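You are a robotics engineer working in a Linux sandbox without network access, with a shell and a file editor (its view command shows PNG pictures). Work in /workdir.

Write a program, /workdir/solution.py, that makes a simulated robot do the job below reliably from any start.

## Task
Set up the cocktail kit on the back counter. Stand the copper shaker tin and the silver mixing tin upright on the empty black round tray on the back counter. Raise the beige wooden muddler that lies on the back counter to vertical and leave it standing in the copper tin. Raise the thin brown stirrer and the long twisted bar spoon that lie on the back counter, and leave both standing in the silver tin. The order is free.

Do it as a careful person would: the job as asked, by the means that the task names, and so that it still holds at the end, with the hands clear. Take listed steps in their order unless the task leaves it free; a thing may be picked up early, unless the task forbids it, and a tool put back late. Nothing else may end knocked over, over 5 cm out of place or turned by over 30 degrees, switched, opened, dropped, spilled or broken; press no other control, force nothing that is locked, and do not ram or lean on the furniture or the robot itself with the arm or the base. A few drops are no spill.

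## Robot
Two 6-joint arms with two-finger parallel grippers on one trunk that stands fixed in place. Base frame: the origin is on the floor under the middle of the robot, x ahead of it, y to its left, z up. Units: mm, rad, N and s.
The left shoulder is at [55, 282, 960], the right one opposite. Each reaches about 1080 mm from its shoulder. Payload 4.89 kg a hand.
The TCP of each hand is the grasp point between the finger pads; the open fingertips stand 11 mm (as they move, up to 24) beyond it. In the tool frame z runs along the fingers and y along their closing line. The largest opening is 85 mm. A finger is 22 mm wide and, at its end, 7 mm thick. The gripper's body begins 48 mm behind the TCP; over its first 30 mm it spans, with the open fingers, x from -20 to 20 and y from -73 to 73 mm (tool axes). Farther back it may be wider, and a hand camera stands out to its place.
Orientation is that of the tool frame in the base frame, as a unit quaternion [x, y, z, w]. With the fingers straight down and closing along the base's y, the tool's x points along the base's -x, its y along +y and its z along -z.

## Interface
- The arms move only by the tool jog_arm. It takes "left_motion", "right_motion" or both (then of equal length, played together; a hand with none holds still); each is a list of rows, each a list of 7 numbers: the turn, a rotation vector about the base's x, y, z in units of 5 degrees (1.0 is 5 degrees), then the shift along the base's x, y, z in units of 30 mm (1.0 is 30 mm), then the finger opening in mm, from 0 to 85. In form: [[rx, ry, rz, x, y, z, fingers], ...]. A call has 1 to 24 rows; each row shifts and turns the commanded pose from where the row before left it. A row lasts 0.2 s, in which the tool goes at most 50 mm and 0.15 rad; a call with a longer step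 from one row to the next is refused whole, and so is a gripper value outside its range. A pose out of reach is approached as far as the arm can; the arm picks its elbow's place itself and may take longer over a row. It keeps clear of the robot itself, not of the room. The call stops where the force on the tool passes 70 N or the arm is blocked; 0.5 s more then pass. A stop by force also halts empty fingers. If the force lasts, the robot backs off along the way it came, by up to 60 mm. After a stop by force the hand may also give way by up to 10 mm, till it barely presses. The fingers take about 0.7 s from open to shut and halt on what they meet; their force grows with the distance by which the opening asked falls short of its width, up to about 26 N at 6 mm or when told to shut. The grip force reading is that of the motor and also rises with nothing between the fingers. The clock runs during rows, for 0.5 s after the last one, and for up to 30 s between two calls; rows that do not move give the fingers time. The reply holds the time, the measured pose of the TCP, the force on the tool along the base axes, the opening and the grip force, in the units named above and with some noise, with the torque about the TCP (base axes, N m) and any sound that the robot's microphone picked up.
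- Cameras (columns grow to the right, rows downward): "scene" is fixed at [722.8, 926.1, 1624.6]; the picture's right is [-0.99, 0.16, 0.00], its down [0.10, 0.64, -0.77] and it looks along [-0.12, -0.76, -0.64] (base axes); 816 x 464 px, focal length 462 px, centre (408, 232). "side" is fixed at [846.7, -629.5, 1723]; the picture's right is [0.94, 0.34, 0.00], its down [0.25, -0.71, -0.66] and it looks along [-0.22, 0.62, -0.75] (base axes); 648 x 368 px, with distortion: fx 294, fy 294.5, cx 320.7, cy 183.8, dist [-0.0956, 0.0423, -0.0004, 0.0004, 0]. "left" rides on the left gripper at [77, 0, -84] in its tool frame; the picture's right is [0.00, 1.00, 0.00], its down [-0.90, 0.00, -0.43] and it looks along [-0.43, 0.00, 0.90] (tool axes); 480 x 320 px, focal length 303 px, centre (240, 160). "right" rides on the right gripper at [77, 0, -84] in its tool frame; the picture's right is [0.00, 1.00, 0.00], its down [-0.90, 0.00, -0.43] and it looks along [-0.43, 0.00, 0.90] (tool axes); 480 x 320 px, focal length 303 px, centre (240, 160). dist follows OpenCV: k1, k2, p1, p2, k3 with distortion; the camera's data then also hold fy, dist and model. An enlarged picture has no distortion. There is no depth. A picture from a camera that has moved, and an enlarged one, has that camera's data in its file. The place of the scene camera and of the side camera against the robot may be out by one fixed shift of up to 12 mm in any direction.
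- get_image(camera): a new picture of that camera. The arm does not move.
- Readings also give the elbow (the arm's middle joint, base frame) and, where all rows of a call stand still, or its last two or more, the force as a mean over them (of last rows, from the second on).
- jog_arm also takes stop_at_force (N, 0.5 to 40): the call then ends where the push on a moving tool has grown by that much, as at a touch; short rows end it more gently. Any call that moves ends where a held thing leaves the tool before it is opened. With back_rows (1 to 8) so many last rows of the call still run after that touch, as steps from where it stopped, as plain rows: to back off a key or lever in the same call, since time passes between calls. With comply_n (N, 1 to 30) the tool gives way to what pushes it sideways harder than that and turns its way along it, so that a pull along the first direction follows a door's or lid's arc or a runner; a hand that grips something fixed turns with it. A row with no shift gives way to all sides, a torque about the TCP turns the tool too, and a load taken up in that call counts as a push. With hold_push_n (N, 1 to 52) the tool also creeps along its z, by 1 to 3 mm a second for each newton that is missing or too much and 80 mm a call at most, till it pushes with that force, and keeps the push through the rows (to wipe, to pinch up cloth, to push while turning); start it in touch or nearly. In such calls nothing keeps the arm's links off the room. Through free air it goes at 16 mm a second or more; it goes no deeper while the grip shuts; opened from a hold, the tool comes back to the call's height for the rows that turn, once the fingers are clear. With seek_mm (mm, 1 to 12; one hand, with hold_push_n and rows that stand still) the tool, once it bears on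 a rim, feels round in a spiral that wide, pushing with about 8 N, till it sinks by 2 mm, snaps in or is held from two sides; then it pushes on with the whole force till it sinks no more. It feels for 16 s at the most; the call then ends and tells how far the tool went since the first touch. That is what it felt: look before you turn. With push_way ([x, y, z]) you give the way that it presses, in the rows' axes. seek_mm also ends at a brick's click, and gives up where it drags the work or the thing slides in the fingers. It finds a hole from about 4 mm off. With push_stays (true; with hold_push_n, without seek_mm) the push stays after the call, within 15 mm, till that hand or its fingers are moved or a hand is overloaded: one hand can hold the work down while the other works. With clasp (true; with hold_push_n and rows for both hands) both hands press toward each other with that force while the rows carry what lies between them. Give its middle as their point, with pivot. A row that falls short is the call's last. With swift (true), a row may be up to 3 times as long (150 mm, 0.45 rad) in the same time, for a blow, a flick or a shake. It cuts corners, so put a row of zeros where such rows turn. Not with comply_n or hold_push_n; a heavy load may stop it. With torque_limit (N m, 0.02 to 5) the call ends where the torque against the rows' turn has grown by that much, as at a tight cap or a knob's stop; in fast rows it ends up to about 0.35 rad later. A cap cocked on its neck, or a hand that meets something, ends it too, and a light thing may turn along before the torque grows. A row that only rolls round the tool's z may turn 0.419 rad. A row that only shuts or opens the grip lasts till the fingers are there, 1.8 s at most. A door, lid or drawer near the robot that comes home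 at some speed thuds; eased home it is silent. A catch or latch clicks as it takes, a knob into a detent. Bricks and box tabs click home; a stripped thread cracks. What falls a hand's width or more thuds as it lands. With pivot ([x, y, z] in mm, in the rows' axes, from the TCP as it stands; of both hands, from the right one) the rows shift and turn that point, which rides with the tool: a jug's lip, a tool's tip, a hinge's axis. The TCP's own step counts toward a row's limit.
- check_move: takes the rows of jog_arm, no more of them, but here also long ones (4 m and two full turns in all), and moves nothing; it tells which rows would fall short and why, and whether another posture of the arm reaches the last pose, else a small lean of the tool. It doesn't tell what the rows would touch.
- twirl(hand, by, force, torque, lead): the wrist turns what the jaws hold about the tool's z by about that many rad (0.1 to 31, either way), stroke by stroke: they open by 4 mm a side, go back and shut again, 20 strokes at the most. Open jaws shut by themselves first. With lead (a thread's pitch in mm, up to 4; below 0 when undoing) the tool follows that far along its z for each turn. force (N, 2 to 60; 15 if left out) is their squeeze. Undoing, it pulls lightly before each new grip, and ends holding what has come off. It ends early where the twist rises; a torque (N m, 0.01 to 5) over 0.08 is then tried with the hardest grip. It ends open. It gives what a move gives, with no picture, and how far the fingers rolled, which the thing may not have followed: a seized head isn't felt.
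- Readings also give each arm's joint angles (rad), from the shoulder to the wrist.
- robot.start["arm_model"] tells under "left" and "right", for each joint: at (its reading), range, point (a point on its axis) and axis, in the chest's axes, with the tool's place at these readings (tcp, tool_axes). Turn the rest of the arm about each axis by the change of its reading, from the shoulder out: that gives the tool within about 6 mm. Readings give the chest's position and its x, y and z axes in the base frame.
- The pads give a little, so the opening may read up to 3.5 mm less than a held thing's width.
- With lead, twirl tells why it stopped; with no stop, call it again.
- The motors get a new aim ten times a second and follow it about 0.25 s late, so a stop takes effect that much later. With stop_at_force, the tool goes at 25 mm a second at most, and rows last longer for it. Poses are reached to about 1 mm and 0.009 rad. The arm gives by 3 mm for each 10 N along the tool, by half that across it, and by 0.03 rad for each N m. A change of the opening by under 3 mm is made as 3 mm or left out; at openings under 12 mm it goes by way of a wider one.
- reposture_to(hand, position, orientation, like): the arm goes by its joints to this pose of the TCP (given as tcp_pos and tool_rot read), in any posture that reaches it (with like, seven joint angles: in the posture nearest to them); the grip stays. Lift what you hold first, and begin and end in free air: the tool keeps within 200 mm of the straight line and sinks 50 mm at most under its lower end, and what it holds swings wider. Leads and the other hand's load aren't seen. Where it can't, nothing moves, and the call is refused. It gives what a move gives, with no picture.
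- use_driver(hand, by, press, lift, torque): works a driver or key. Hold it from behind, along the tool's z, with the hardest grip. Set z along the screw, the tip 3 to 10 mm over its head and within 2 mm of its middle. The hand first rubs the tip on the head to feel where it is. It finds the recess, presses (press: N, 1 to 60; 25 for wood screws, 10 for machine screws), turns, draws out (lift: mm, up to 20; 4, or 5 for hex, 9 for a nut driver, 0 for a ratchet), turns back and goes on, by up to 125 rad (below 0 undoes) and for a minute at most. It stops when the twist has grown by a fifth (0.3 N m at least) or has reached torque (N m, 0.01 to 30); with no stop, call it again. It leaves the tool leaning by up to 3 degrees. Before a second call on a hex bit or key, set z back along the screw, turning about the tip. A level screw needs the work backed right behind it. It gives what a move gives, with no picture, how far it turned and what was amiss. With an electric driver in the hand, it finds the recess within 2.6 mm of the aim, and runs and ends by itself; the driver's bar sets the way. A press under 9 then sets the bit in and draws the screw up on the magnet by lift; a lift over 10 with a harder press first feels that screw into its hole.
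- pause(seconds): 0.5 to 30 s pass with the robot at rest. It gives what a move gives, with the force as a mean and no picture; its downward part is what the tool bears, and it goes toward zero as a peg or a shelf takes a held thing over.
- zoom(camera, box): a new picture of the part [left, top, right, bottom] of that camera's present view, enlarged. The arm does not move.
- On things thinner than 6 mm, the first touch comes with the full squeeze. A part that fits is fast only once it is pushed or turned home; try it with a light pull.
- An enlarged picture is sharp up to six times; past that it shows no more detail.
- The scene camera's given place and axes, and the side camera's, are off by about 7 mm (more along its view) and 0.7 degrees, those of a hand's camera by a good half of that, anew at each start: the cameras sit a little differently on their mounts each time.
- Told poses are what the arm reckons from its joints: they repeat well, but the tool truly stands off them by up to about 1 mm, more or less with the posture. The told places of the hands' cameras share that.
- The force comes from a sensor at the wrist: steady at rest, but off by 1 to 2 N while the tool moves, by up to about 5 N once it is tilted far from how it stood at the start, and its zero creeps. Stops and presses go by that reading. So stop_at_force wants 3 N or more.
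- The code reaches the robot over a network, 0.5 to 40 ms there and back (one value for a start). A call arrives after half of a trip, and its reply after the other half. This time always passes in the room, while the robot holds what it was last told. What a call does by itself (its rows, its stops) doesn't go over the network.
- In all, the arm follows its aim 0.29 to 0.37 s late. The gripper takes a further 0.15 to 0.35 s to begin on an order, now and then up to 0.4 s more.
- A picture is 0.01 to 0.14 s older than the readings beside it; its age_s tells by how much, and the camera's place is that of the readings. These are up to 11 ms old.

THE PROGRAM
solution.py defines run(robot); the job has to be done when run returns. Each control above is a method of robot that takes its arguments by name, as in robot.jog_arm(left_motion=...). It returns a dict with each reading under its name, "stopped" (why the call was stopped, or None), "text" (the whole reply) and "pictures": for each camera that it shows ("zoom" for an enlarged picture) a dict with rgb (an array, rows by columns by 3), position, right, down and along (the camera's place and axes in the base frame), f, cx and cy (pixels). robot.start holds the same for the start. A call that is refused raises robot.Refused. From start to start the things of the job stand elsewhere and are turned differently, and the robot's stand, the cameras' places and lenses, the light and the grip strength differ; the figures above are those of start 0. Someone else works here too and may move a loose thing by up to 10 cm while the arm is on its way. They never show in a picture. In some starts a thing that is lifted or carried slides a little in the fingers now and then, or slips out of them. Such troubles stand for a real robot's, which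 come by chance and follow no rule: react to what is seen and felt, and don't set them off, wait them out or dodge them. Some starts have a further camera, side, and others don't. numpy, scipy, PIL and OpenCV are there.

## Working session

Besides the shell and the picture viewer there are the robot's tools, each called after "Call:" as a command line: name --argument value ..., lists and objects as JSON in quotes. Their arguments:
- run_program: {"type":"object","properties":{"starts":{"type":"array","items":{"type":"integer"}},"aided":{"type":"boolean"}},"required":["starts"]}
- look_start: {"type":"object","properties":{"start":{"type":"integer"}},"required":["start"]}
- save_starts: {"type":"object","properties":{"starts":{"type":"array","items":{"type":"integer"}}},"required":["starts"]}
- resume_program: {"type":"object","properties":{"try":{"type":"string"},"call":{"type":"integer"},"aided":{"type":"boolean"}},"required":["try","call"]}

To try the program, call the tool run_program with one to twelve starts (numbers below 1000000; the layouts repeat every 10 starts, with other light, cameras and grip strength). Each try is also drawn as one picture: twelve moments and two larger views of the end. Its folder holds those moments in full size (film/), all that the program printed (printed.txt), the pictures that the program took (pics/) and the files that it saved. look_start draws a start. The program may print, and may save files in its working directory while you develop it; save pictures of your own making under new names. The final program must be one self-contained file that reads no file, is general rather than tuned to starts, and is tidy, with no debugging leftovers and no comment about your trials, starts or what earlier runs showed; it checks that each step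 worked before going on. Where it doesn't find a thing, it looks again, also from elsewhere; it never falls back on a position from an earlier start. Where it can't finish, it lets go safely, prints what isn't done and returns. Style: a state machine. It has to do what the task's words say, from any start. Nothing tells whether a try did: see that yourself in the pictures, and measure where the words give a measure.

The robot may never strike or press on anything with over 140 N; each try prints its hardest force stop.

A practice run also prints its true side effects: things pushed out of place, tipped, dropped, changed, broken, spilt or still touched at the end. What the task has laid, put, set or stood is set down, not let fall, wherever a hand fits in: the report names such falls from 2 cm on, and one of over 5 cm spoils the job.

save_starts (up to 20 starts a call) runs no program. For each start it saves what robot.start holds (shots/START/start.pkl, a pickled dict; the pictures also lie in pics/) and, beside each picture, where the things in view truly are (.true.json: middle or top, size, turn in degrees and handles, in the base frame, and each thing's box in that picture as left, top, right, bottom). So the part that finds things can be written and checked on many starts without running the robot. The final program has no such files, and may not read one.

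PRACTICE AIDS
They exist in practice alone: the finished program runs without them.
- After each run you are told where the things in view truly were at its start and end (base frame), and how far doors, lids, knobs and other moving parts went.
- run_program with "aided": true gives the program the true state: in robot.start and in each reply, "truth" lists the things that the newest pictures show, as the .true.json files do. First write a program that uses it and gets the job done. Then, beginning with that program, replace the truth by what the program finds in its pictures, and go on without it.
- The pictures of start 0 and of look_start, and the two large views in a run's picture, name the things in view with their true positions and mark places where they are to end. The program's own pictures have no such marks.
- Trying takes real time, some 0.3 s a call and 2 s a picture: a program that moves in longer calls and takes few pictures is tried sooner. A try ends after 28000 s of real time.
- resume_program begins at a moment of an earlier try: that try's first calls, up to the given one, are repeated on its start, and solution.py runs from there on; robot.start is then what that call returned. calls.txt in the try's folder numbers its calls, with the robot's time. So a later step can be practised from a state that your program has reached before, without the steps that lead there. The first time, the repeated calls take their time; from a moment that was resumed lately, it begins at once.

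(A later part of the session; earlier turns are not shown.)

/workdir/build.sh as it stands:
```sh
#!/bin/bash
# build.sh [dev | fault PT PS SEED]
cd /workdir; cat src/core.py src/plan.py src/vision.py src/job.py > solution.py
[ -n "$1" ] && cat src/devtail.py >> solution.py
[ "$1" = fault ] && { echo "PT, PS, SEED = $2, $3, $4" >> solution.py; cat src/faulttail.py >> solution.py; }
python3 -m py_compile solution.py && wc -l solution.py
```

```bash
cd /workdir && cat fuzz.py mock2.py m1h.py edit.py ev.py
```

```text
import sys,io,contextlib
from mock2 import *
def free_spot(room,b,margin=2):
    s=b.spheres(); skip=(b.name,'counter','tray')
    return (room.distance(s[:,:3],skip)-s[:,3]).min()>margin and s[:,0].min()>room.front+10
def place_tins(room,rng,jitter):
    for n in TINS: room.bodies.pop(n)
    who=list(TINS)[rng.integers(2)]
    for n in sorted(TINS,key=lambda n:n==who):
        while True:
            p=tray_spot(room,n)+(np.r_[rng.uniform(-100,100,2),0] if jitter and n==who else 0)
            b=Body(n,p,p+TINS[n].height*UP)
            if np.linalg.norm(p[:2]-room.tray)<TRAY_FLAT-TINS[n].foot-6 and all(np.linalg.norm(o.foot-p)>95 for o in room.others() if o.name in TINS): break
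        room.bodies[n]=b
def stand(room,n):
    t=room.bodies[STICKS[n].tin]; f=t.foot+[-22*.88,22*.48,3]; ax=unit(t.head+np.array([.88,-.48,0])*(42-STICKS[n].radius)-f)
    room.bodies[n]=Body(n,f,f+ax*STICKS[n].length)
def case(kind,seed):
    rng=np.random.default_rng(seed); done=set(); note=[]
    def edit(room):
        if kind=='fallen':
            n=list(TINS)[rng.integers(2)]; S=TINS[n]
            if n=='silver tin': p=tray_spot(room,'copper tin'); room.bodies['copper tin']=Body('copper tin',p,p+169*UP); done.add('copper tin')
            while True:
                c=np.array([room.front+rng.uniform(40,290),room.tray[1]+rng.uniform(-60,560),0]); ax=unit(level(rng.uniform(0,6.28))+S.taper*UP)
                d=[np.linalg.norm((c+k*ax*S.height/2)[:2]-room.tray) for k in(-1,0,1)]
                if not(max(d)<125 or min(d)>185): continue
                f=c-ax*S.height/2; f[2]=900+S.foot+5*(max(d)<125); b=Body(n,f,f+ax*S.height)
                if free_spot(room,b,-3): break
            room.bodies[n]=b
        elif kind=='movedtin':
            n=list(TINS)[rng.integers(2)]; o=room.bodies[n]
            while True:
                sh=level(rng.uniform(0,6.28))*rng.uniform(50,100); b=o.moved(lambda p:p+sh)
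                if free_spot(room,b,1) and np.linalg.norm(b.foot[:2]-room.tray)>200 and b.foot[0]>room.front+30: break
            room.bodies[n]=b
        else:
            place_tins(room,rng,kind=='tray'); done.update(TINS); b=room.bodies['silver tin']
            if kind=='stick':
                n=list(STICKS)[rng.integers(3)]; S=STICKS[n]
                for m in STICKS:
                    if m==n: break
                    stand(room,m); done.add(m)
                while True:
                    c=np.array([room.front+rng.uniform(30,320),room.tray[1]+rng.uniform(-60,800),0]); ax=level(rng.uniform(0,6.28))
                    d=[np.linalg.norm((c+k*ax*S.length/2)[:2]-room.tray) for k in np.linspace(-1,1,7)]
                    if not(max(d)<137 or min(d)>150): continue
                    c[2]=900+S.radius+5*(max(d)<137); b=Body(n,c-ax*S.length/2,c+ax*S.length/2)
                    if min(o.distance(b.spheres()[:,:3]).min() for o in room.others(n))>S.radius+3 and b.spheres()[:,0].max()<room.front+400: break
                room.bodies[n]=b
            if kind=='order':
                for m in rng.permutation(list(STICKS))[:rng.integers(1,3)]: stand(room,str(m)); done.add(str(m)); note.append(str(m))
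        note.append(f'{b.name[:3]} depth {b.middle[0]-room.front:.0f} y {b.middle[1]:.0f} fromtray {(b.middle[:2]-room.tray).round()} yaw {azimuth(b.axis):.2f}')
    m=Mock(seed%10,edit); W.job=j=Job(m); j.set_down_well|=done; out=io.StringIO()
    with contextlib.redirect_stdout(out):
        try: j.run()
        except AssertionError as e: print('ASSERT',e)
    L=out.getvalue().strip().split('\n')
    return L,note,m
if __name__=='__main__':
    kind=sys.argv[1]; a,b=map(int,sys.argv[2:4]); bad=0
    for seed in range(a,b):
        L,note,m=case(kind,seed)
        if len(L)>1 or 'set up' not in L[-1] or m.worst<0 or any(float(e.split('@')[1])>18 for e in m.events):
            bad+='set up' not in L[-1]; print(seed,*note,'|',L[0][:70] if len(L)>1 else '',len(L),L[-1],f'worst {m.worst:.0f}',*m.events[:7],flush=True)
    print(kind,'failed',bad,'of',b-a)
# kinematic stand-in with perfect sight: checks the planning and the state machine
import sys,time,dev
exec(''.join(open(f'/workdir/src/{f}.py').read() for f in ('core','plan','vision','job')))
FR={0:600,1:500,2:550,3:500,4:550,5:550,6:550,7:500,8:550,9:500}
NAMES={'copper shaker tin':'copper tin','mixing tin':'silver tin','muddler':'muddler','drink stirrer':'stirrer','bar spoon':'bar spoon'}
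def tbody(t,n):
    c=np.array(t['centre']); a=UP*TINS[n].height/2 if n in TINS else -level(np.radians(t['yaw']))*STICKS[n].length/2
    return Body(n,c-a,c+a)
class W: pass
class Mock:
    class Refused(Exception): pass
    def __init__(s,k,edit=None):
        s.start=dev.load(k); T={**dev.truth(k%10),**dev.truth(k%10+10)}
        s.r={k:v for k,v in s.start.items() if k not in('pictures','arm_model')}
        s.room=W.room=Room(FR[k%10],np.array(T['medium round tray']['centre'][:2]),{NAMES[n]:tbody(t,NAMES[n]) for n,t in T.items() if n in NAMES})
        if edit: edit(s.room)
        s.held={}; s.calls=0; s.pics=0; s.worst=99; s.events=[]; W.m=s
    def pose(s,h): return Pose(np.array(s.r[h+'_tcp_pos']),Rotation.from_quat(s.r[h+'_tool_rot']).as_matrix())
    def low(s,h):
        P=s.pose(h); g=s.r[h+'_finger_gap']; pts=[P.to_base([x,0,fingertip(g)]) for x in (-11,11)]
        z=min(p[2]-s.room.floor(p[None,:2])[0] for p in pts if p[0]>s.room.front) if max(p[0] for p in pts)>s.room.front else 99
        if h in s.held:
            b=s.held[h].moved(P.to_base); f=s.room.floor(b.foot[None,:2])[0]
            if b.standing: z=min(z,b.foot[2]-f-(3 if b.name in STICKS else 0))
            else: z=min(z,b.foot[2]-f-(b.radii[0] if b.name in TINS else STICKS[b.name].radius))
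        return z
    def jog_arm(s,stop_at_force=None,**k):
        s.calls+=1; s.r['stopped']=None
        for h in('left','right'):
            for r in k.get(h+'_motion') or []:
                assert len(k[h+'_motion'])<=24 and np.linalg.norm(r[3:6])*30<=50 and np.radians(np.linalg.norm(r[:3])*5)<=0.15,r
                s.r[h+'_tcp_pos']=(np.array(s.r[h+'_tcp_pos'])+np.array(r[3:6])*30).round(2).tolist()
                s.r[h+'_tool_rot']=(Rotation.from_rotvec(np.radians(r[:3])*5)*Rotation.from_quat(s.r[h+'_tool_rot'])).as_quat().tolist()
                s.r['clock']+=0.2; P=s.pose(h)
                if h in s.held:
                    n=s.held[h].name; b=s.room.bodies[n]=s.held[h].moved(P.to_base)
                    if r[6]>s.r[h+'_finger_gap']+1:
                        z=s.low(h); del s.held[h]; s.events.append(f'{n[:3]}@{z:.0f}')
                        s.room.bodies[n]=b.moved(lambda p:p-z*UP); s.r[h+'_finger_gap']=r[6]
                else:
                    s.r[h+'_finger_gap']=r[6]
                    if r[6]==0:
                        for n,b in s.room.bodies.items():
                            if b.distance(P.to_base([0,0,12])[None])[0]<12:
                                s.held[h]=b.moved(P.to_local); s.r[h+'_finger_gap']=(7 if abs(b.axis@P.R[:,2])>0.6 else 68) if n in TINS else 2*STICKS[n].radius
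                arm=getattr(W.job,h); q,m,c,rad=arm.spheres(stay(P),s.r[h+'_finger_gap'])
                f=(s.room.distance(c,('counter','tray',W.job.errand.name if W.job.errand else '',*[b.name for b in s.held.values()]))-rad).min()
                s.worst=min(s.worst,f); assert m[0]>0,('limit',h,P.p)
                if stop_at_force and r[5]<0 and s.low(h)<0:
                    s.r[h+'_tcp_pos'][2]-=s.low(h); s.r['stopped']='force'; break
        s.r['clock']+=0.5
        return dict(s.r)
    def get_image(s,camera): s.pics+=1; return dict(pictures={camera:None})
class View:
    def __init__(s,*a): pass
    def without(s,*a): return s
Arm.view=lambda s,p:View()
camera_error=lambda *a:np.zeros(3)
find_front=lambda v:W.room.front
find_tray=lambda v,r:W.room.tray
find_tin=lambda v,n,r:W.room.bodies[n]
find_again=lambda v,b,r:W.room.bodies[b.name]
find_held_tin=find_held_stick=lambda v,b,h:Sighting(W.room.bodies[b.name],1)
find_stick_on_counter=lambda v,n,r:Sighting(W.room.bodies[n],1.0-W.room.bodies[n].standing)
find_stick_in_tin=lambda v,n,t:Sighting(W.room.bodies[n],1.0*W.room.bodies[n].standing)
def trial(k,edit=None):
    t=time.time(); m=Mock(k,edit); W.job=j=Job(m); errs=[]
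    for K in (PlaceTin,LayAside): pass
    j.run(); print(f'   start {k}: clock {m.r["clock"]:.0f} calls {m.calls} pics {m.pics} worst {m.worst:.0f} real {time.time()-t:.0f}',*m.events)
if __name__=='__main__':
    for k in sys.argv[1:]: trial(int(k))
from mock2 import *
def put(name,foot,head):
    def e(room): room.bodies[name]=Body(name,np.array(foot,float),np.array(head,float))
    return e
def sub(f,a,b):
    s=open(f).read(); assert s.count(a)==1,(f,a,s.count(a)); open(f,'w').write(s.replace(a,b))
def between(f,a,b,new):
    s=open(f).read(); assert s.count(a)==1,(a,s.count(a)); i=s.index(a); j=s.index(b,i); open(f,'w').write(s[:i]+new+s[j:])
V='src/vision.py'; J='src/job.py'; P='src/plan.py'; C='src/core.py'
import sys,glob,time,dev
from dev import *
for f in ('core','plan','vision'): exec(open(f'/workdir/src/{f}.py').read())
FR={0:600,1:500,2:550,3:500,4:550,5:550,6:550,7:500,8:550,9:500}
def ownblock(d):
    r=d['readings']; s=d['cam']
    P=Pose(np.array(r[s+'_tcp_pos']),Rotation.from_quat(r[s+'_tool_rot']).as_matrix())
    h=finger_spheres(r[s+'_finger_gap'])
    return np.c_[P.to_base(h[:,:3]),h[:,3]+2.5]
def view(d): 
    v=View(d['pic'],ownblock(d)); v.rgb=d['pic']['rgb']; return v
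def showfield(v,s=0):
    f=v.edges(s); a=np.arctan2(f[...,1],f[...,0]); m=np.hypot(f[...,0],f[...,1])
    im=cv2.cvtColor(np.dstack([(a/np.pi*90)%180,np.full_like(a,200),np.clip(m*255,0,255)]).astype(np.uint8),cv2.COLOR_HSV2RGB)
    im[v.clear==0]=(gam(v.rgb)[v.clear==0]*np.array([1,0.6,0.6])).astype(np.uint8); return im
def hpose(r,s): return Pose(np.array(r[s+'_tcp_pos']),Rotation.from_quat(r[s+'_tool_rot']).as_matrix())
_C={}
def cal(s):
    if s not in _C:
        S=load(s); _C[s]={sd:camera_error(View(S['pictures'][sd]),hpose(S,sd),S[sd+'_finger_gap']) for sd in ('left','right')}
    return _C[s]
def cview(d,s):
    p=dict(d['pic']); p['position']=p['position']+hpose(d['readings'],d['cam']).R@cal(s)[d['cam']]
    v=View(p,ownblock(d)); v.rgb=p['rgb']; v.pic=p; return v
def startviews(s):
    S=load(s); return [cview(dict(pic=S['pictures'][sd],readings=S,cam=sd),s) for sd in ('left','right')]
def tbody(t,n):
    c=np.array(t['centre']); a=UP*TINS[n].height/2 if n in TINS else -level(np.radians(t['yaw']))*STICKS[n].length/2
    return Body(n,c-a,c+a)
def err(b,t):
    d=b.middle-t.middle; return (round(float(d@t.axis),1),round(float(d@np.cross(UP,t.axis)),1),round(math.degrees((azimuth(b.axis)-azimuth(t.axis)+math.pi)%math.tau-math.pi),1))
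def allblock(d):
    r=d['readings']; o='left' if d['cam']=='right' else 'right'; h=hand_spheres(r[o+'_finger_gap']); P=hpose(r,o)
    return np.vstack([ownblock(d),np.c_[P.to_base(h[:,:3]),h[:,3]+3]])
def cview2(d,s):
    p=dict(d['pic']); p['position']=p['position']+hpose(d['readings'],d['cam']).R@cal(s)[d['cam']]
    v=View(p,allblock(d)); v.rgb=p['rgb']; v.pic=p; return v
def draw(v,b,col=(255,0,0),im=None):
    if im is None: im=gam(v.rgb); im[v.clear==0]=im[v.clear==0]//4*3
    for p in (b.foot,b.head): cv2.circle(im,tuple(v.project(p).round().astype(int).tolist()),4,col,1)
    for p in np.linspace(b.foot,b.head,12): cv2.circle(im,tuple(v.project(p).round().astype(int).tolist()),0,col,1)
    return im
def drawtin(v,b,im=None,col=(0,255,0)):
    if im is None: im=gam(v.rgb)
    ring=(frame(b.axis,(0.6,0.7,0.4))[:,:2]@CIRCLE[:,:2].T).T
    for e,r in zip((b.foot,b.head),b.radii):
        for p in v.project(e+ring*r): cv2.circle(im,tuple(np.clip(p,-99,999).round().astype(int).tolist()),1,col,-1)
    return im
exec(open('/workdir/src/job.py').read())
def rec(d):
    """View, room and held bodies of a dev-build record"""
    r=d['readings']; s=d['cam']; p=dict(d['pic']); p['position']=p['position']+hpose(r,s).R@d['err']
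    v=View(p,allblock(d)); v.rgb=p['rgb']; v.pic=p
    room=Room(d['front'],d['tray'],{n:Body(n,*b) for n,b in d['bodies'].items()})
    v.room=room; v.held={sd:Body(*b).moved(hpose(r,sd).to_base) for sd,b in d['held'].items()}; v.hand={sd:hpose(r,sd) for sd in ('left','right')}
    return v
def pics(run,idx,name='a',cols=3,sc=1.0):
    D=data(run); ims=[]
    for i in idx:
        v=rec(D[i]); im=gam(v.rgb)
        for b in [*v.room.bodies.values(),*v.held.values()]: (drawtin(v,b,im) if b.name in TINS else draw(v,b,im=im))
        ims.append(im)
    mont(name,ims,cols,[f"{i} {D[i]['state']} {D[i]['cur']}" for i in idx],sc)
```

```bash
cd /workdir && ./build.sh dev && (nohup python3 fuzz.py fallen 0 50 > v/fz_fallen.txt 2>&1 &) ; (nohup python3 fuzz.py stick 0 70 > v/fz_stick.txt 2>&1 &) ; sleep 1
```

```text
1643 solution.py
```

Call:
run_program --starts '[33,34,35,36,37,38,39,40,41,42,43,44]'

```text
start 33: the program ran to its end; ended at 321 s after 160 calls; force stops 0; side effects: none; picture: runs/012_start33/film.png
truly, at the start (base frame, mm): copper shaker tin middle [598.0, 28.0, 985.0], turned -41.0 degrees; medium round tray middle [665.0, -270.0, 913.0], turned -90.0 degrees; mixing tin middle [762.0, 122.0, 975.0], turned 7.0 degrees; muddler middle [537.0, 236.0, 914.0], turned 106.0 degrees; drink stirrer middle [745.0, 360.0, 902.0], turned 116.0 degrees; bar spoon middle [643.0, 398.0, 904.0], turned -90.0 degrees; wine glass middle [866.0, 268.0, 1430.0], turned -119.0 degrees; wine glass middle [866.0, 355.0, 1430.0], turned -37.0 degrees; wine glass middle [864.0, 183.0, 1430.0], turned -94.0 degrees; wine glass middle [865.0, 442.0, 1430.0], turned -40.0 degrees
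truly, at the end (base frame, mm): copper shaker tin middle [618.0, -317.0, 990.0], turned -41.0 degrees; medium round tray middle [665.0, -270.0, 913.0], turned -90.0 degrees; mixing tin middle [706.0, -214.0, 980.0], turned 15.0 degrees; muddler middle [619.0, -315.0, 1011.0], turned -34.0 degrees; drink stirrer middle [706.0, -226.0, 987.0], turned 140.0 degrees; bar spoon middle [729.0, -238.0, 1040.0], turned 130.0 degrees; water glass middle [666.0, -584.0, 1053.0], turned -129.0 degrees
APPROACH: the silver tin has been moved
CARRY: the stirrer slipped out of the fingers
The cocktail kit is set up.

start 34: the program ran to its end; ended at 285 s after 138 calls; force stops 0; side effects: none; picture: runs/012_start34/film.png
truly, at the start (base frame, mm): copper shaker tin middle [626.0, 28.0, 985.0], turned -64.0 degrees; medium round tray middle [680.0, -273.0, 913.0], turned -3.0 degrees; mixing tin middle [772.0, 9.0, 975.0], turned -135.0 degrees; muddler middle [585.0, 434.0, 914.0], turned 108.0 degrees; drink stirrer middle [784.0, 352.0, 902.0], turned 64.0 degrees; bar spoon middle [690.0, 209.0, 904.0], turned 9.0 degrees
truly, at the end (base frame, mm): copper shaker tin middle [631.0, -325.0, 990.0], turned -67.0 degrees; medium round tray middle [680.0, -273.0, 913.0], turned -3.0 degrees; mixing tin middle [722.0, -219.0, 980.0], turned -135.0 degrees; muddler middle [632.0, -313.0, 1011.0], turned -34.0 degrees; drink stirrer middle [728.0, -223.0, 987.0], turned 149.0 degrees; bar spoon middle [753.0, -231.0, 1041.0], turned 142.0 degrees; water glass middle [716.0, -584.0, 1053.0], turned -129.0 degrees
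APPROACH: the stirrer has been moved
The cocktail kit is set up.

start 35: the program ran to its end; ended at 284 s after 136 calls; force stops 0; side effects: none; picture: runs/012_start35/film.png
truly, at the start (base frame, mm): copper shaker tin middle [589.0, 55.0, 985.0], turned -156.0 degrees; medium round tray middle [715.0, -220.0, 913.0], turned -90.0 degrees; mixing tin middle [731.0, 114.0, 975.0], turned -37.0 degrees; muddler middle [623.0, 236.0, 913.0], turned -6.0 degrees; drink stirrer middle [778.0, 302.0, 902.0], turned 84.0 degrees; bar spoon middle [685.0, 434.0, 904.0], turned -178.0 degrees
truly, at the end (base frame, mm): copper shaker tin middle [666.0, -270.0, 990.0], turned -160.0 degrees; medium round tray middle [715.0, -220.0, 913.0], turned -90.0 degrees; mixing tin middle [754.0, -168.0, 980.0], turned -41.0 degrees; muddler middle [668.0, -270.0, 1011.0], turned -33.0 degrees; drink stirrer middle [767.0, -183.0, 991.0], turned 141.0 degrees; bar spoon middle [783.0, -183.0, 1040.0], turned 145.0 degrees; water glass middle [716.0, -534.0, 1053.0], turned -129.0 degrees; water glass middle [657.0, -584.0, 1053.0], turned -93.0 degrees
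APPROACH: the silver tin has been moved
The cocktail kit is set up.

start 36: the program ran to its end; ended at 274 s after 136 calls; force stops 0; side effects: none; picture: runs/012_start36/film.png
truly, at the start (base frame, mm): copper shaker tin middle [616.0, -8.0, 985.0], turned 100.0 degrees; medium round tray middle [715.0, -270.0, 913.0], turned -90.0 degrees; mixing tin middle [762.0, -24.0, 975.0], turned -15.0 degrees; muddler middle [603.0, 158.0, 914.0], turned -120.0 degrees; drink stirrer middle [766.0, 161.0, 902.0], turned 154.0 degrees; bar spoon middle [694.0, 460.0, 904.0], turned 80.0 degrees
truly, at the end (base frame, mm): copper shaker tin middle [666.0, -324.0, 990.0], turned 103.0 degrees; medium round tray middle [715.0, -270.0, 913.0], turned -90.0 degrees; mixing tin middle [755.0, -220.0, 980.0], turned -15.0 degrees; muddler middle [669.0, -318.0, 1011.0], turned 3.0 degrees; drink stirrer middle [767.0, -233.0, 990.0], turned 132.0 degrees; bar spoon middle [786.0, -233.0, 1041.0], turned 144.0 degrees; water glass middle [716.0, -584.0, 1053.0], turned -129.0 degrees
APPROACH: the muddler is not seen where it should be
The cocktail kit is set up.

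start 37: the program ran to its end; ended at 433 s after 153 calls; force stops 0; side effects: shaker tin tipped; picture: runs/012_start37/film.png
truly, at the start (base frame, mm): copper shaker tin middle [598.0, -17.0, 985.0], turned -165.0 degrees; medium round tray middle [665.0, -270.0, 913.0], turned -90.0 degrees; mixing tin middle [753.0, 18.0, 975.0], turned -143.0 degrees; muddler middle [560.0, 244.0, 914.0], turned 73.0 degrees; drink stirrer middle [754.0, 214.0, 902.0], turned -92.0 degrees; bar spoon middle [660.0, 300.0, 904.0], turned -90.0 degrees
truly, at the end (base frame, mm): copper shaker tin middle [-388.0, 25.0, 37.0], turned -28.0 degrees; medium round tray middle [665.0, -270.0, 913.0], turned -90.0 degrees; mixing tin middle [705.0, -217.0, 980.0], turned -138.0 degrees; muddler middle [561.0, 246.0, 914.0], turned 72.0 degrees; drink stirrer middle [710.0, -222.0, 987.0], turned 140.0 degrees; bar spoon middle [733.0, -234.0, 1041.0], turned 134.0 degrees; water glass middle [666.0, -584.0, 1053.0], turned -129.0 degrees
CARRY: the copper tin has slid in the fingers
Left out: the copper tin slipped out of the fingers
CARRY: the bar spoon slipped out of the fingers
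Not done: copper tin, muddler.

start 38: the program ran to its end; ended at 355 s after 184 calls; force stops 0; side effects: none; picture: runs/012_start38/film.png
truly, at the start (base frame, mm): copper shaker tin middle [638.0, 62.0, 985.0], turned -21.0 degrees; medium round tray middle [715.0, -270.0, 913.0], turned -90.0 degrees; mixing tin middle [808.0, -4.0, 975.0], turned -109.0 degrees; muddler middle [629.0, 212.0, 914.0], turned 143.0 degrees; drink stirrer middle [749.0, 329.0, 902.0], turned 4.0 degrees; bar spoon middle [677.0, 507.0, 904.0], turned -136.0 degrees
truly, at the end (base frame, mm): copper shaker tin middle [668.0, -321.0, 990.0], turned -14.0 degrees; medium round tray middle [715.0, -270.0, 913.0], turned -90.0 degrees; mixing tin middle [757.0, -217.0, 980.0], turned -105.0 degrees; muddler middle [669.0, -315.0, 1011.0], turned -34.0 degrees; drink stirrer middle [768.0, -213.0, 987.0], turned 150.0 degrees; bar spoon middle [781.0, -241.0, 1041.0], turned 150.0 degrees; water glass middle [716.0, -584.0, 1053.0], turned -129.0 degrees
APPROACH: the silver tin has been moved
CARRY: the silver tin has slid in the fingers
CARRY: the bar spoon slipped out of the fingers
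The cocktail kit is set up.

start 39: the program ran to its end; ended at 247 s after 120 calls; force stops 0; side effects: none; picture: runs/012_start39/film.png
truly, at the start (base frame, mm): copper shaker tin middle [615.0, -31.0, 985.0], turned 98.0 degrees; medium round tray middle [665.0, -270.0, 913.0], turned -90.0 degrees; mixing tin middle [747.0, 10.0, 975.0], turned -73.0 degrees; muddler middle [545.0, 355.0, 914.0], turned 69.0 degrees; drink stirrer middle [600.0, 150.0, 902.0], turned -162.0 degrees; bar spoon middle [659.0, 432.0, 904.0], turned -93.0 degrees
truly, at the end (base frame, mm): copper shaker tin middle [615.0, -322.0, 990.0], turned 97.0 degrees; medium round tray middle [665.0, -270.0, 913.0], turned -90.0 degrees; mixing tin middle [704.0, -219.0, 980.0], turned -73.0 degrees; muddler middle [616.0, -317.0, 1011.0], turned -33.0 degrees; drink stirrer middle [704.0, -230.0, 988.0], turned 142.0 degrees; bar spoon middle [728.0, -241.0, 1040.0], turned 132.0 degrees; water glass middle [666.0, -584.0, 1053.0], turned -129.0 degrees
The cocktail kit is set up.

start 40: the program ran to its end; ended at 256 s after 123 calls; force stops 0; side effects: none; picture: runs/012_start40/film.png
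truly, at the start (base frame, mm): copper shaker tin middle [686.0, 96.0, 985.0], turned -62.0 degrees; medium round tray middle [724.0, -199.0, 913.0], turned 91.0 degrees; mixing tin middle [831.0, 54.0, 975.0], turned -70.0 degrees; muddler middle [704.0, 299.0, 914.0], turned 74.0 degrees; drink stirrer middle [853.0, 281.0, 902.0], turned 70.0 degrees; bar spoon middle [624.0, 421.0, 904.0], turned -96.0 degrees
truly, at the end (base frame, mm): copper shaker tin middle [677.0, -250.0, 990.0], turned -63.0 degrees; medium round tray middle [724.0, -199.0, 913.0], turned 91.0 degrees; mixing tin middle [769.0, -145.0, 980.0], turned -63.0 degrees; muddler middle [679.0, -245.0, 1011.0], turned -34.0 degrees; drink stirrer middle [775.0, -150.0, 987.0], turned 149.0 degrees; bar spoon middle [802.0, -151.0, 1042.0], turned 152.0 degrees; water glass middle [766.0, -534.0, 1053.0], turned -129.0 degrees; water glass middle [707.0, -584.0, 1053.0], turned -93.0 degrees
The cocktail kit is set up.

start 41: the program ran to its end; ended at 327 s after 164 calls; force stops 0; side effects: none; picture: runs/012_start41/film.png
truly, at the start (base frame, mm): copper shaker tin middle [567.0, 70.0, 985.0], turned -124.0 degrees; medium round tray middle [636.0, -351.0, 913.0], turned 3.0 degrees; mixing tin middle [704.0, 16.0, 975.0], turned 77.0 degrees; muddler middle [581.0, 267.0, 914.0], turned -94.0 degrees; drink stirrer middle [721.0, 320.0, 902.0], turned 84.0 degrees; bar spoon middle [660.0, 250.0, 904.0], turned -90.0 degrees
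truly, at the end (base frame, mm): copper shaker tin middle [588.0, -401.0, 990.0], turned -125.0 degrees; medium round tray middle [636.0, -351.0, 913.0], turned 3.0 degrees; mixing tin middle [676.0, -297.0, 980.0], turned 79.0 degrees; muddler middle [588.0, -394.0, 1011.0], turned -34.0 degrees; drink stirrer middle [677.0, -306.0, 987.0], turned 141.0 degrees; bar spoon middle [701.0, -318.0, 1040.0], turned 134.0 degrees
CARRY: the stirrer is not seen in line with the silver tin
The cocktail kit is set up.

start 42: the program ran to its end; ended at 347 s after 167 calls; force stops 0; side effects: none; picture: runs/012_start42/film.png
truly, at the start (base frame, mm): copper shaker tin middle [631.0, 52.0, 985.0], turned 164.0 degrees; medium round tray middle [693.0, -197.0, 913.0], turned 94.0 degrees; mixing tin middle [811.0, 114.0, 975.0], turned 167.0 degrees; muddler middle [597.0, 396.0, 914.0], turned 94.0 degrees; drink stirrer middle [799.0, 312.0, 902.0], turned 81.0 degrees; bar spoon middle [710.0, 300.0, 904.0], turned -90.0 degrees
truly, at the end (base frame, mm): copper shaker tin middle [647.0, -250.0, 990.0], turned 163.0 degrees; medium round tray middle [693.0, -197.0, 913.0], turned 94.0 degrees; mixing tin middle [736.0, -146.0, 980.0], turned 155.0 degrees; muddler middle [648.0, -251.0, 1011.0], turned -33.0 degrees; drink stirrer middle [744.0, -147.0, 987.0], turned 151.0 degrees; bar spoon middle [761.0, -167.0, 1041.0], turned 153.0 degrees; water glass middle [716.0, -584.0, 1053.0], turned -129.0 degrees
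CARRY: the stirrer slipped out of the fingers
CARRY: the bar spoon slipped out of the fingers
The cocktail kit is set up.

start 43: the program ran to its end; ended at 258 s after 118 calls; force stops 0; side effects: none; picture: runs/012_start43/film.png
truly, at the start (base frame, mm): copper shaker tin middle [598.0, 28.0, 985.0], turned -42.0 degrees; medium round tray middle [665.0, -270.0, 913.0], turned -90.0 degrees; mixing tin middle [762.0, 122.0, 975.0], turned 7.0 degrees; muddler middle [537.0, 236.0, 914.0], turned 106.0 degrees; drink stirrer middle [745.0, 360.0, 902.0], turned 116.0 degrees; bar spoon middle [643.0, 398.0, 904.0], turned -90.0 degrees; wine glass middle [866.0, 355.0, 1430.0], turned -37.0 degrees
truly, at the end (base frame, mm): copper shaker tin middle [615.0, -320.0, 990.0], turned -42.0 degrees; medium round tray middle [665.0, -270.0, 913.0], turned -90.0 degrees; mixing tin middle [702.0, -217.0, 980.0], turned -3.0 degrees; muddler middle [615.0, -318.0, 1011.0], turned -34.0 degrees; drink stirrer middle [706.0, -225.0, 987.0], turned 148.0 degrees; bar spoon middle [735.0, -224.0, 1041.0], turned 152.0 degrees; water glass middle [666.0, -584.0, 1053.0], turned -129.0 degrees
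The cocktail kit is set up.

start 44: the program ran to its end; ended at 291 s after 138 calls; force stops 0; side effects: none; picture: runs/012_start44/film.png
truly, at the start (base frame, mm): copper shaker tin middle [626.0, 28.0, 985.0], turned -64.0 degrees; medium round tray middle [680.0, -273.0, 913.0], turned -3.0 degrees; mixing tin middle [772.0, 9.0, 975.0], turned -135.0 degrees; muddler middle [585.0, 434.0, 914.0], turned 108.0 degrees; drink stirrer middle [784.0, 352.0, 902.0], turned 64.0 degrees; bar spoon middle [690.0, 209.0, 904.0], turned 9.0 degrees
truly, at the end (base frame, mm): copper shaker tin middle [633.0, -327.0, 990.0], turned -61.0 degrees; medium round tray middle [680.0, -273.0, 913.0], turned -3.0 degrees; mixing tin middle [719.0, -221.0, 980.0], turned -136.0 degrees; muddler middle [633.0, -325.0, 1011.0], turned -33.0 degrees; drink stirrer middle [732.0, -235.0, 990.0], turned 160.0 degrees; bar spoon middle [749.0, -234.0, 1040.0], turned 147.0 degrees; water glass middle [716.0, -584.0, 1053.0], turned -129.0 degrees
APPROACH: the stirrer has been moved
The cocktail kit is set up.
```

```bash
cd /workdir; sed -n 1,70p runs/012_start37/log.txt | cut -c1-200; cat v/fz_fallen.txt v/fz_stick.txt | cut -c1-260
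```

```text
== ORIENT None
  pic 0 left
  pic 1 right
      find_front 500.0
== SURVEY None
  3.0 l 10  [479.9, 460.3, 1240.5] F [0.5, -0.1, -0.3] gap 85.2   
  5.1 r 7  [479.5, -260.1, 1240.2] F [-0.1, 0.3, 0.0] gap 85.2   
  pic 2 left
  pic 3 right
  7.8 l 10  [479.6, 169.6, 1239.4] F [0.7, 0.1, 0.1] gap 85.2   
  pic 4 left
  10.6 l 10  [480.6, 460.3, 1240.4] F [0.6, -0.6, 0.0] gap 85.2   
  13.1 r 9  [480.1, -19.5, 1239.9] F [0.2, -0.4, 0.4] gap 85.2   
  pic 5 right
      find_tray [ 664. -267.]
      find_standing_tin 0.64/1.0 cop [598, -17, 900]->[598, -17, 1069] 2.2s
      find_standing_tin 0.44/1.0 sil [752, 19, 900]->[752, 19, 1049] 1.7s
      find_lying_stick 0.77/1.0 mud [588, 340, 912]->[527, 144, 912] 0.7s
      find_lying_stick 0.00/1.0 mud [580, -85, 912]->[785, -90, 912] 0.6s
      find_lying_stick 0.78/1.0 mud [588, 341, 912]->[528, 145, 912] 0.6s
      find_lying_stick 0.72/0.9 mud [591, 341, 912]->[527, 146, 912] 0.6s
      find_stick_on_counter 0.78/1.0 mud [588, 341, 912]->[528, 145, 912] 2.6s
      find_lying_stick 0.65/1.0 bar [660, 154, 903]->[656, 444, 903] 0.9s
      find_lying_stick 0.11/0.4 bar [678, -525, 903]->[468, -726, 903] 0.8s
      find_lying_stick 0.61/1.0 bar [660, 154, 903]->[655, 444, 903] 0.8s
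      find_lying_stick 0.65/0.7 bar [661, 158, 903]->[656, 448, 903] 0.7s
      find_stick_on_counter 0.65/1.0 bar [660, 154, 903]->[656, 444, 903] 3.2s
      find_lying_stick 0.80/1.0 sti [749, 127, 902]->[753, 297, 902] 0.4s
      find_lying_stick 0.06/0.5 sti [532, -383, 902]->[479, -220, 902] 0.3s
      find_lying_stick 0.78/1.0 sti [749, 126, 902]->[753, 297, 902] 0.2s
      find_lying_stick 0.76/1.0 sti [752, 131, 902]->[756, 302, 902] 0.2s
      find_stick_on_counter 0.80/1.0 sti [749, 127, 902]->[753, 297, 902] 1.2s
== CHOOSE None
== APPROACH ('PlaceTin', 'copper tin', 'right')
  19.2 r 6  [581.0, 28.3, 1148.4] F [-0.4, 0.3, 0.3] gap 85.2   
  pic 6 right
      find_standing_tin 0.55/1.0 cop [600, -16, 900]->[600, -16, 1069] 0.1s
      find_again cop [600, -16, 900]->[600, -16, 1069]
  21.1 r 2  [584.1, 27.0, 1110.4] F [-0.1, 0.2, 0.7] gap 36.4   
  pic 7 right
      find_standing_tin 0.52/1.0 cop [600, -16, 900]->[600, -16, 1069] 0.1s
      find_again cop [600, -16, 900]->[600, -16, 1069]
== GRASP ('PlaceTin', 'copper tin', 'right')
  24.1 r 7 feel [585.6, 22.9, 1059.0] F [-0.1, 0.3, 0.6] gap 36.4   
  25.8 r 3  [585.6, 22.9, 1059.0] F [-0.3, 0.3, 0.5] gap 7.2   
== CARRY ('PlaceTin', 'copper tin', 'right')
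  27.3 r 4  [585.5, 22.9, 1088.3] F [-0.3, 0.4, -2.2] gap 5.6   
  pic 8 right
      find_held_tin 0.54/1.0 cop [604, -19, 905]->[606, -16, 1074] 2.0s
FAILED the copper tin has slid in the fingers
== RECOVER ('PlaceTin', 'copper tin', 'right')
  29.1 r 2  [585.9, 29.0, 1119.5] F [-0.2, 0.3, -0.5] gap 0.0 stopped in row 2 (right hand): the held thing left the tool; the commanded pose is now the  
  31.6 r 9  [585.3, 28.8, 1209.8] F [0.0, 0.3, -0.5] gap 0.0   
== SURVEY None
  34.4 r 10  [479.6, -259.5, 1240.0] F [-0.2, 0.1, -0.1] gap 85.2   
  pic 9 left
  pic 10 right
  37.1 l 10  [479.9, 169.5, 1240.0] F [0.5, 0.7, 0.1] gap 85.2   
  pic 11 left
  39.9 l 10  [479.8, 460.5, 1239.7] F [0.9, -0.1, 0.2] gap 85.2   
  42.2 r 8  [480.0, -20.1, 1240.0] F [0.2, -0.3, 0.2] gap 85.2   
  pic 12 right
      find_tray [ 664.   -267.25]
      find_standing_tin 0.00/1.0 None 1.4s
      find_fallen_tin 0.00/1.0 None 8.5s
      find_standing_tin 0.51/1.0 sil [752, 19, 900]->[752, 19, 1049] 0.5s
      find_lying_stick 0.78/1.0 mud [590, 341, 912]->[528, 145, 912] 0.2s
      find_lying_stick 0.00/1.0 mud [498, -401, 912]->[491, -196, 912] 0.2s
      find_lying_stick 0.79/1.0 mud [590, 343, 912]->[528, 148, 912] 0.2s
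      find_lying_stick 0.72/0.9 mud [593, 343, 912]->[528, 149, 912] 0.2s
0 sil depth 222 y 78 fromtray [ 98. 277.] yaw -0.41 | GRASP: the fingers did not get hold of the silver tin 9 Not done: silver tin, stirrer, bar spoon. worst -10 sil@44 sil@45 sil@45 sil@44 sil@44 sil@45 sil@45
4 sil depth 192 y 104 fromtray [ 62. 377.] yaw -0.36 | GRASP: the fingers did not get hold of the silver tin 9 Not done: silver tin, stirrer, bar spoon. worst -10 sil@45 sil@45 sil@45 sil@45 sil@45 sil@42 sil@45
10 sil depth 168 y -175 fromtray [44. 24.] yaw -1.96 | GRASP: the fingers did not get hold of the silver tin 9 Not done: silver tin, stirrer, bar spoon. worst -10 sil@40 sil@48 sil@43 sil@43 sil@48 sil@43 sil@43
12 sil depth 87 y 159 fromtray [-56. 356.] yaw -0.34 | GRASP: the fingers did not get hold of the silver tin 9 Not done: silver tin, stirrer, bar spoon. worst -10 sil@46 sil@46 sil@46 sil@46 sil@46 sil@46 sil@46
15 sil depth 126 y 3 fromtray [-39. 223.] yaw -0.15 | GRASP: the fingers did not get hold of the silver tin 9 Not done: silver tin, stirrer, bar spoon. worst -10 sil@44 sil@44 sil@44 sil@44 sil@45 sil@45 sil@45
18 sil depth 184 y -35 fromtray [ 19. 235.] yaw 0.77 | GRASP: the fingers did not get hold of the silver tin 9 Not done: silver tin, stirrer, bar spoon. worst -10 sil@44 sil@44 sil@44 sil@44 sil@44 sil@44 sil@44
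23 cop depth 200 y -250 fromtray [35. 20.] yaw 0.71 | GRASP: the fingers did not get hold of the copper tin 17 Not done: copper tin, silver tin, stirrer, muddler, bar spoon. worst -21 cop@42 cop@42 cop@42 cop@42 cop@42 cop@42 cop@42
28 sil depth 278 y 0 fromtray [113. 270.] yaw -1.35 |  1 Not done: silver tin, stirrer, bar spoon. worst 4 mud@-0
31 sil depth 93 y -148 fromtray [-43. 203.] yaw 0.65 | GRASP: the fingers did not get hold of the silver tin 9 Not done: silver tin, stirrer, bar spoon. worst -10 sil@42 sil@43 sil@43 sil@43 sil@43 sil@43 sil@43
34 cop depth 186 y -321 fromtray [ 56. -48.] yaw -2.17 | GRASP: the fingers did not get hold of the copper tin 17 Not done: copper tin, silver tin, stirrer, muddler, bar spoon. worst -10 cop@43 cop@44 cop@44 cop@43 cop@44 cop@44 cop@44
35 cop depth 105 y 319 fromtray [-60. 539.] yaw -0.25 |  1 Not done: copper tin, muddler. worst 3 cop@0 cop@0 cop@0 cop@0 cop@0 cop@0 cop@0
37 cop depth 205 y -287 fromtray [ 40. -17.] yaw -1.87 | GRASP: the fingers did not get hold of the copper tin 17 Not done: copper tin, silver tin, stirrer, muddler, bar spoon. worst -11 cop@44 cop@44 cop@42 cop@42 cop@43 cop@43 cop@42
41 sil depth 223 y 123 fromtray [ 87. 474.] yaw 2.12 | GRASP: the fingers did not get hold of the silver tin 9 Not done: silver tin, stirrer, bar spoon. worst -10 sil@43 sil@43 sil@43 sil@43 sil@44 sil@44 sil@44
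42 cop depth 179 y -217 fromtray [ 36. -20.] yaw -1.09 | GRASP: the fingers did not get hold of the copper tin 5 The cocktail kit is set up. worst -11 cop@43 cop@43 cop@43 cop@43 cop@0 cop@-0 sil@0
43 sil depth 110 y -68 fromtray [-55. 202.] yaw 0.03 | GRASP: the fingers did not get hold of the silver tin 9 Not done: silver tin, stirrer, bar spoon. worst -10 sil@43 sil@43 sil@43 sil@44 sil@44 sil@44 sil@44
46 sil depth 234 y -13 fromtray [ 69. 257.] yaw -1.58 | GRASP: the fingers did not get hold of the silver tin 9 Not done: silver tin, stirrer, bar spoon. worst -10 sil@44 sil@44 sil@44 sil@44 sil@44 sil@44 sil@44
fallen failed 15 of 50
7 mud depth 290 y 337 fromtray [125. 607.] yaw 1.41 |  1 Not done: muddler. worst 31 bar@-0
8 sti depth 316 y -56 fromtray [151. 214.] yaw -1.33 |  1 Not done: stirrer. worst 4 mud@-0 bar@0
13 bar depth 278 y 367 fromtray [113. 637.] yaw 1.64 |  1 Not done: bar spoon. worst 99
22 mud depth 88 y -181 fromtray [-55.  16.] yaw -2.18 |  1 Not done: muddler. worst 31 bar@-0
28 bar depth 306 y 128 fromtray [141. 398.] yaw -1.35 |  1 Not done: bar spoon. worst 99
stick failed 5 of 70
```

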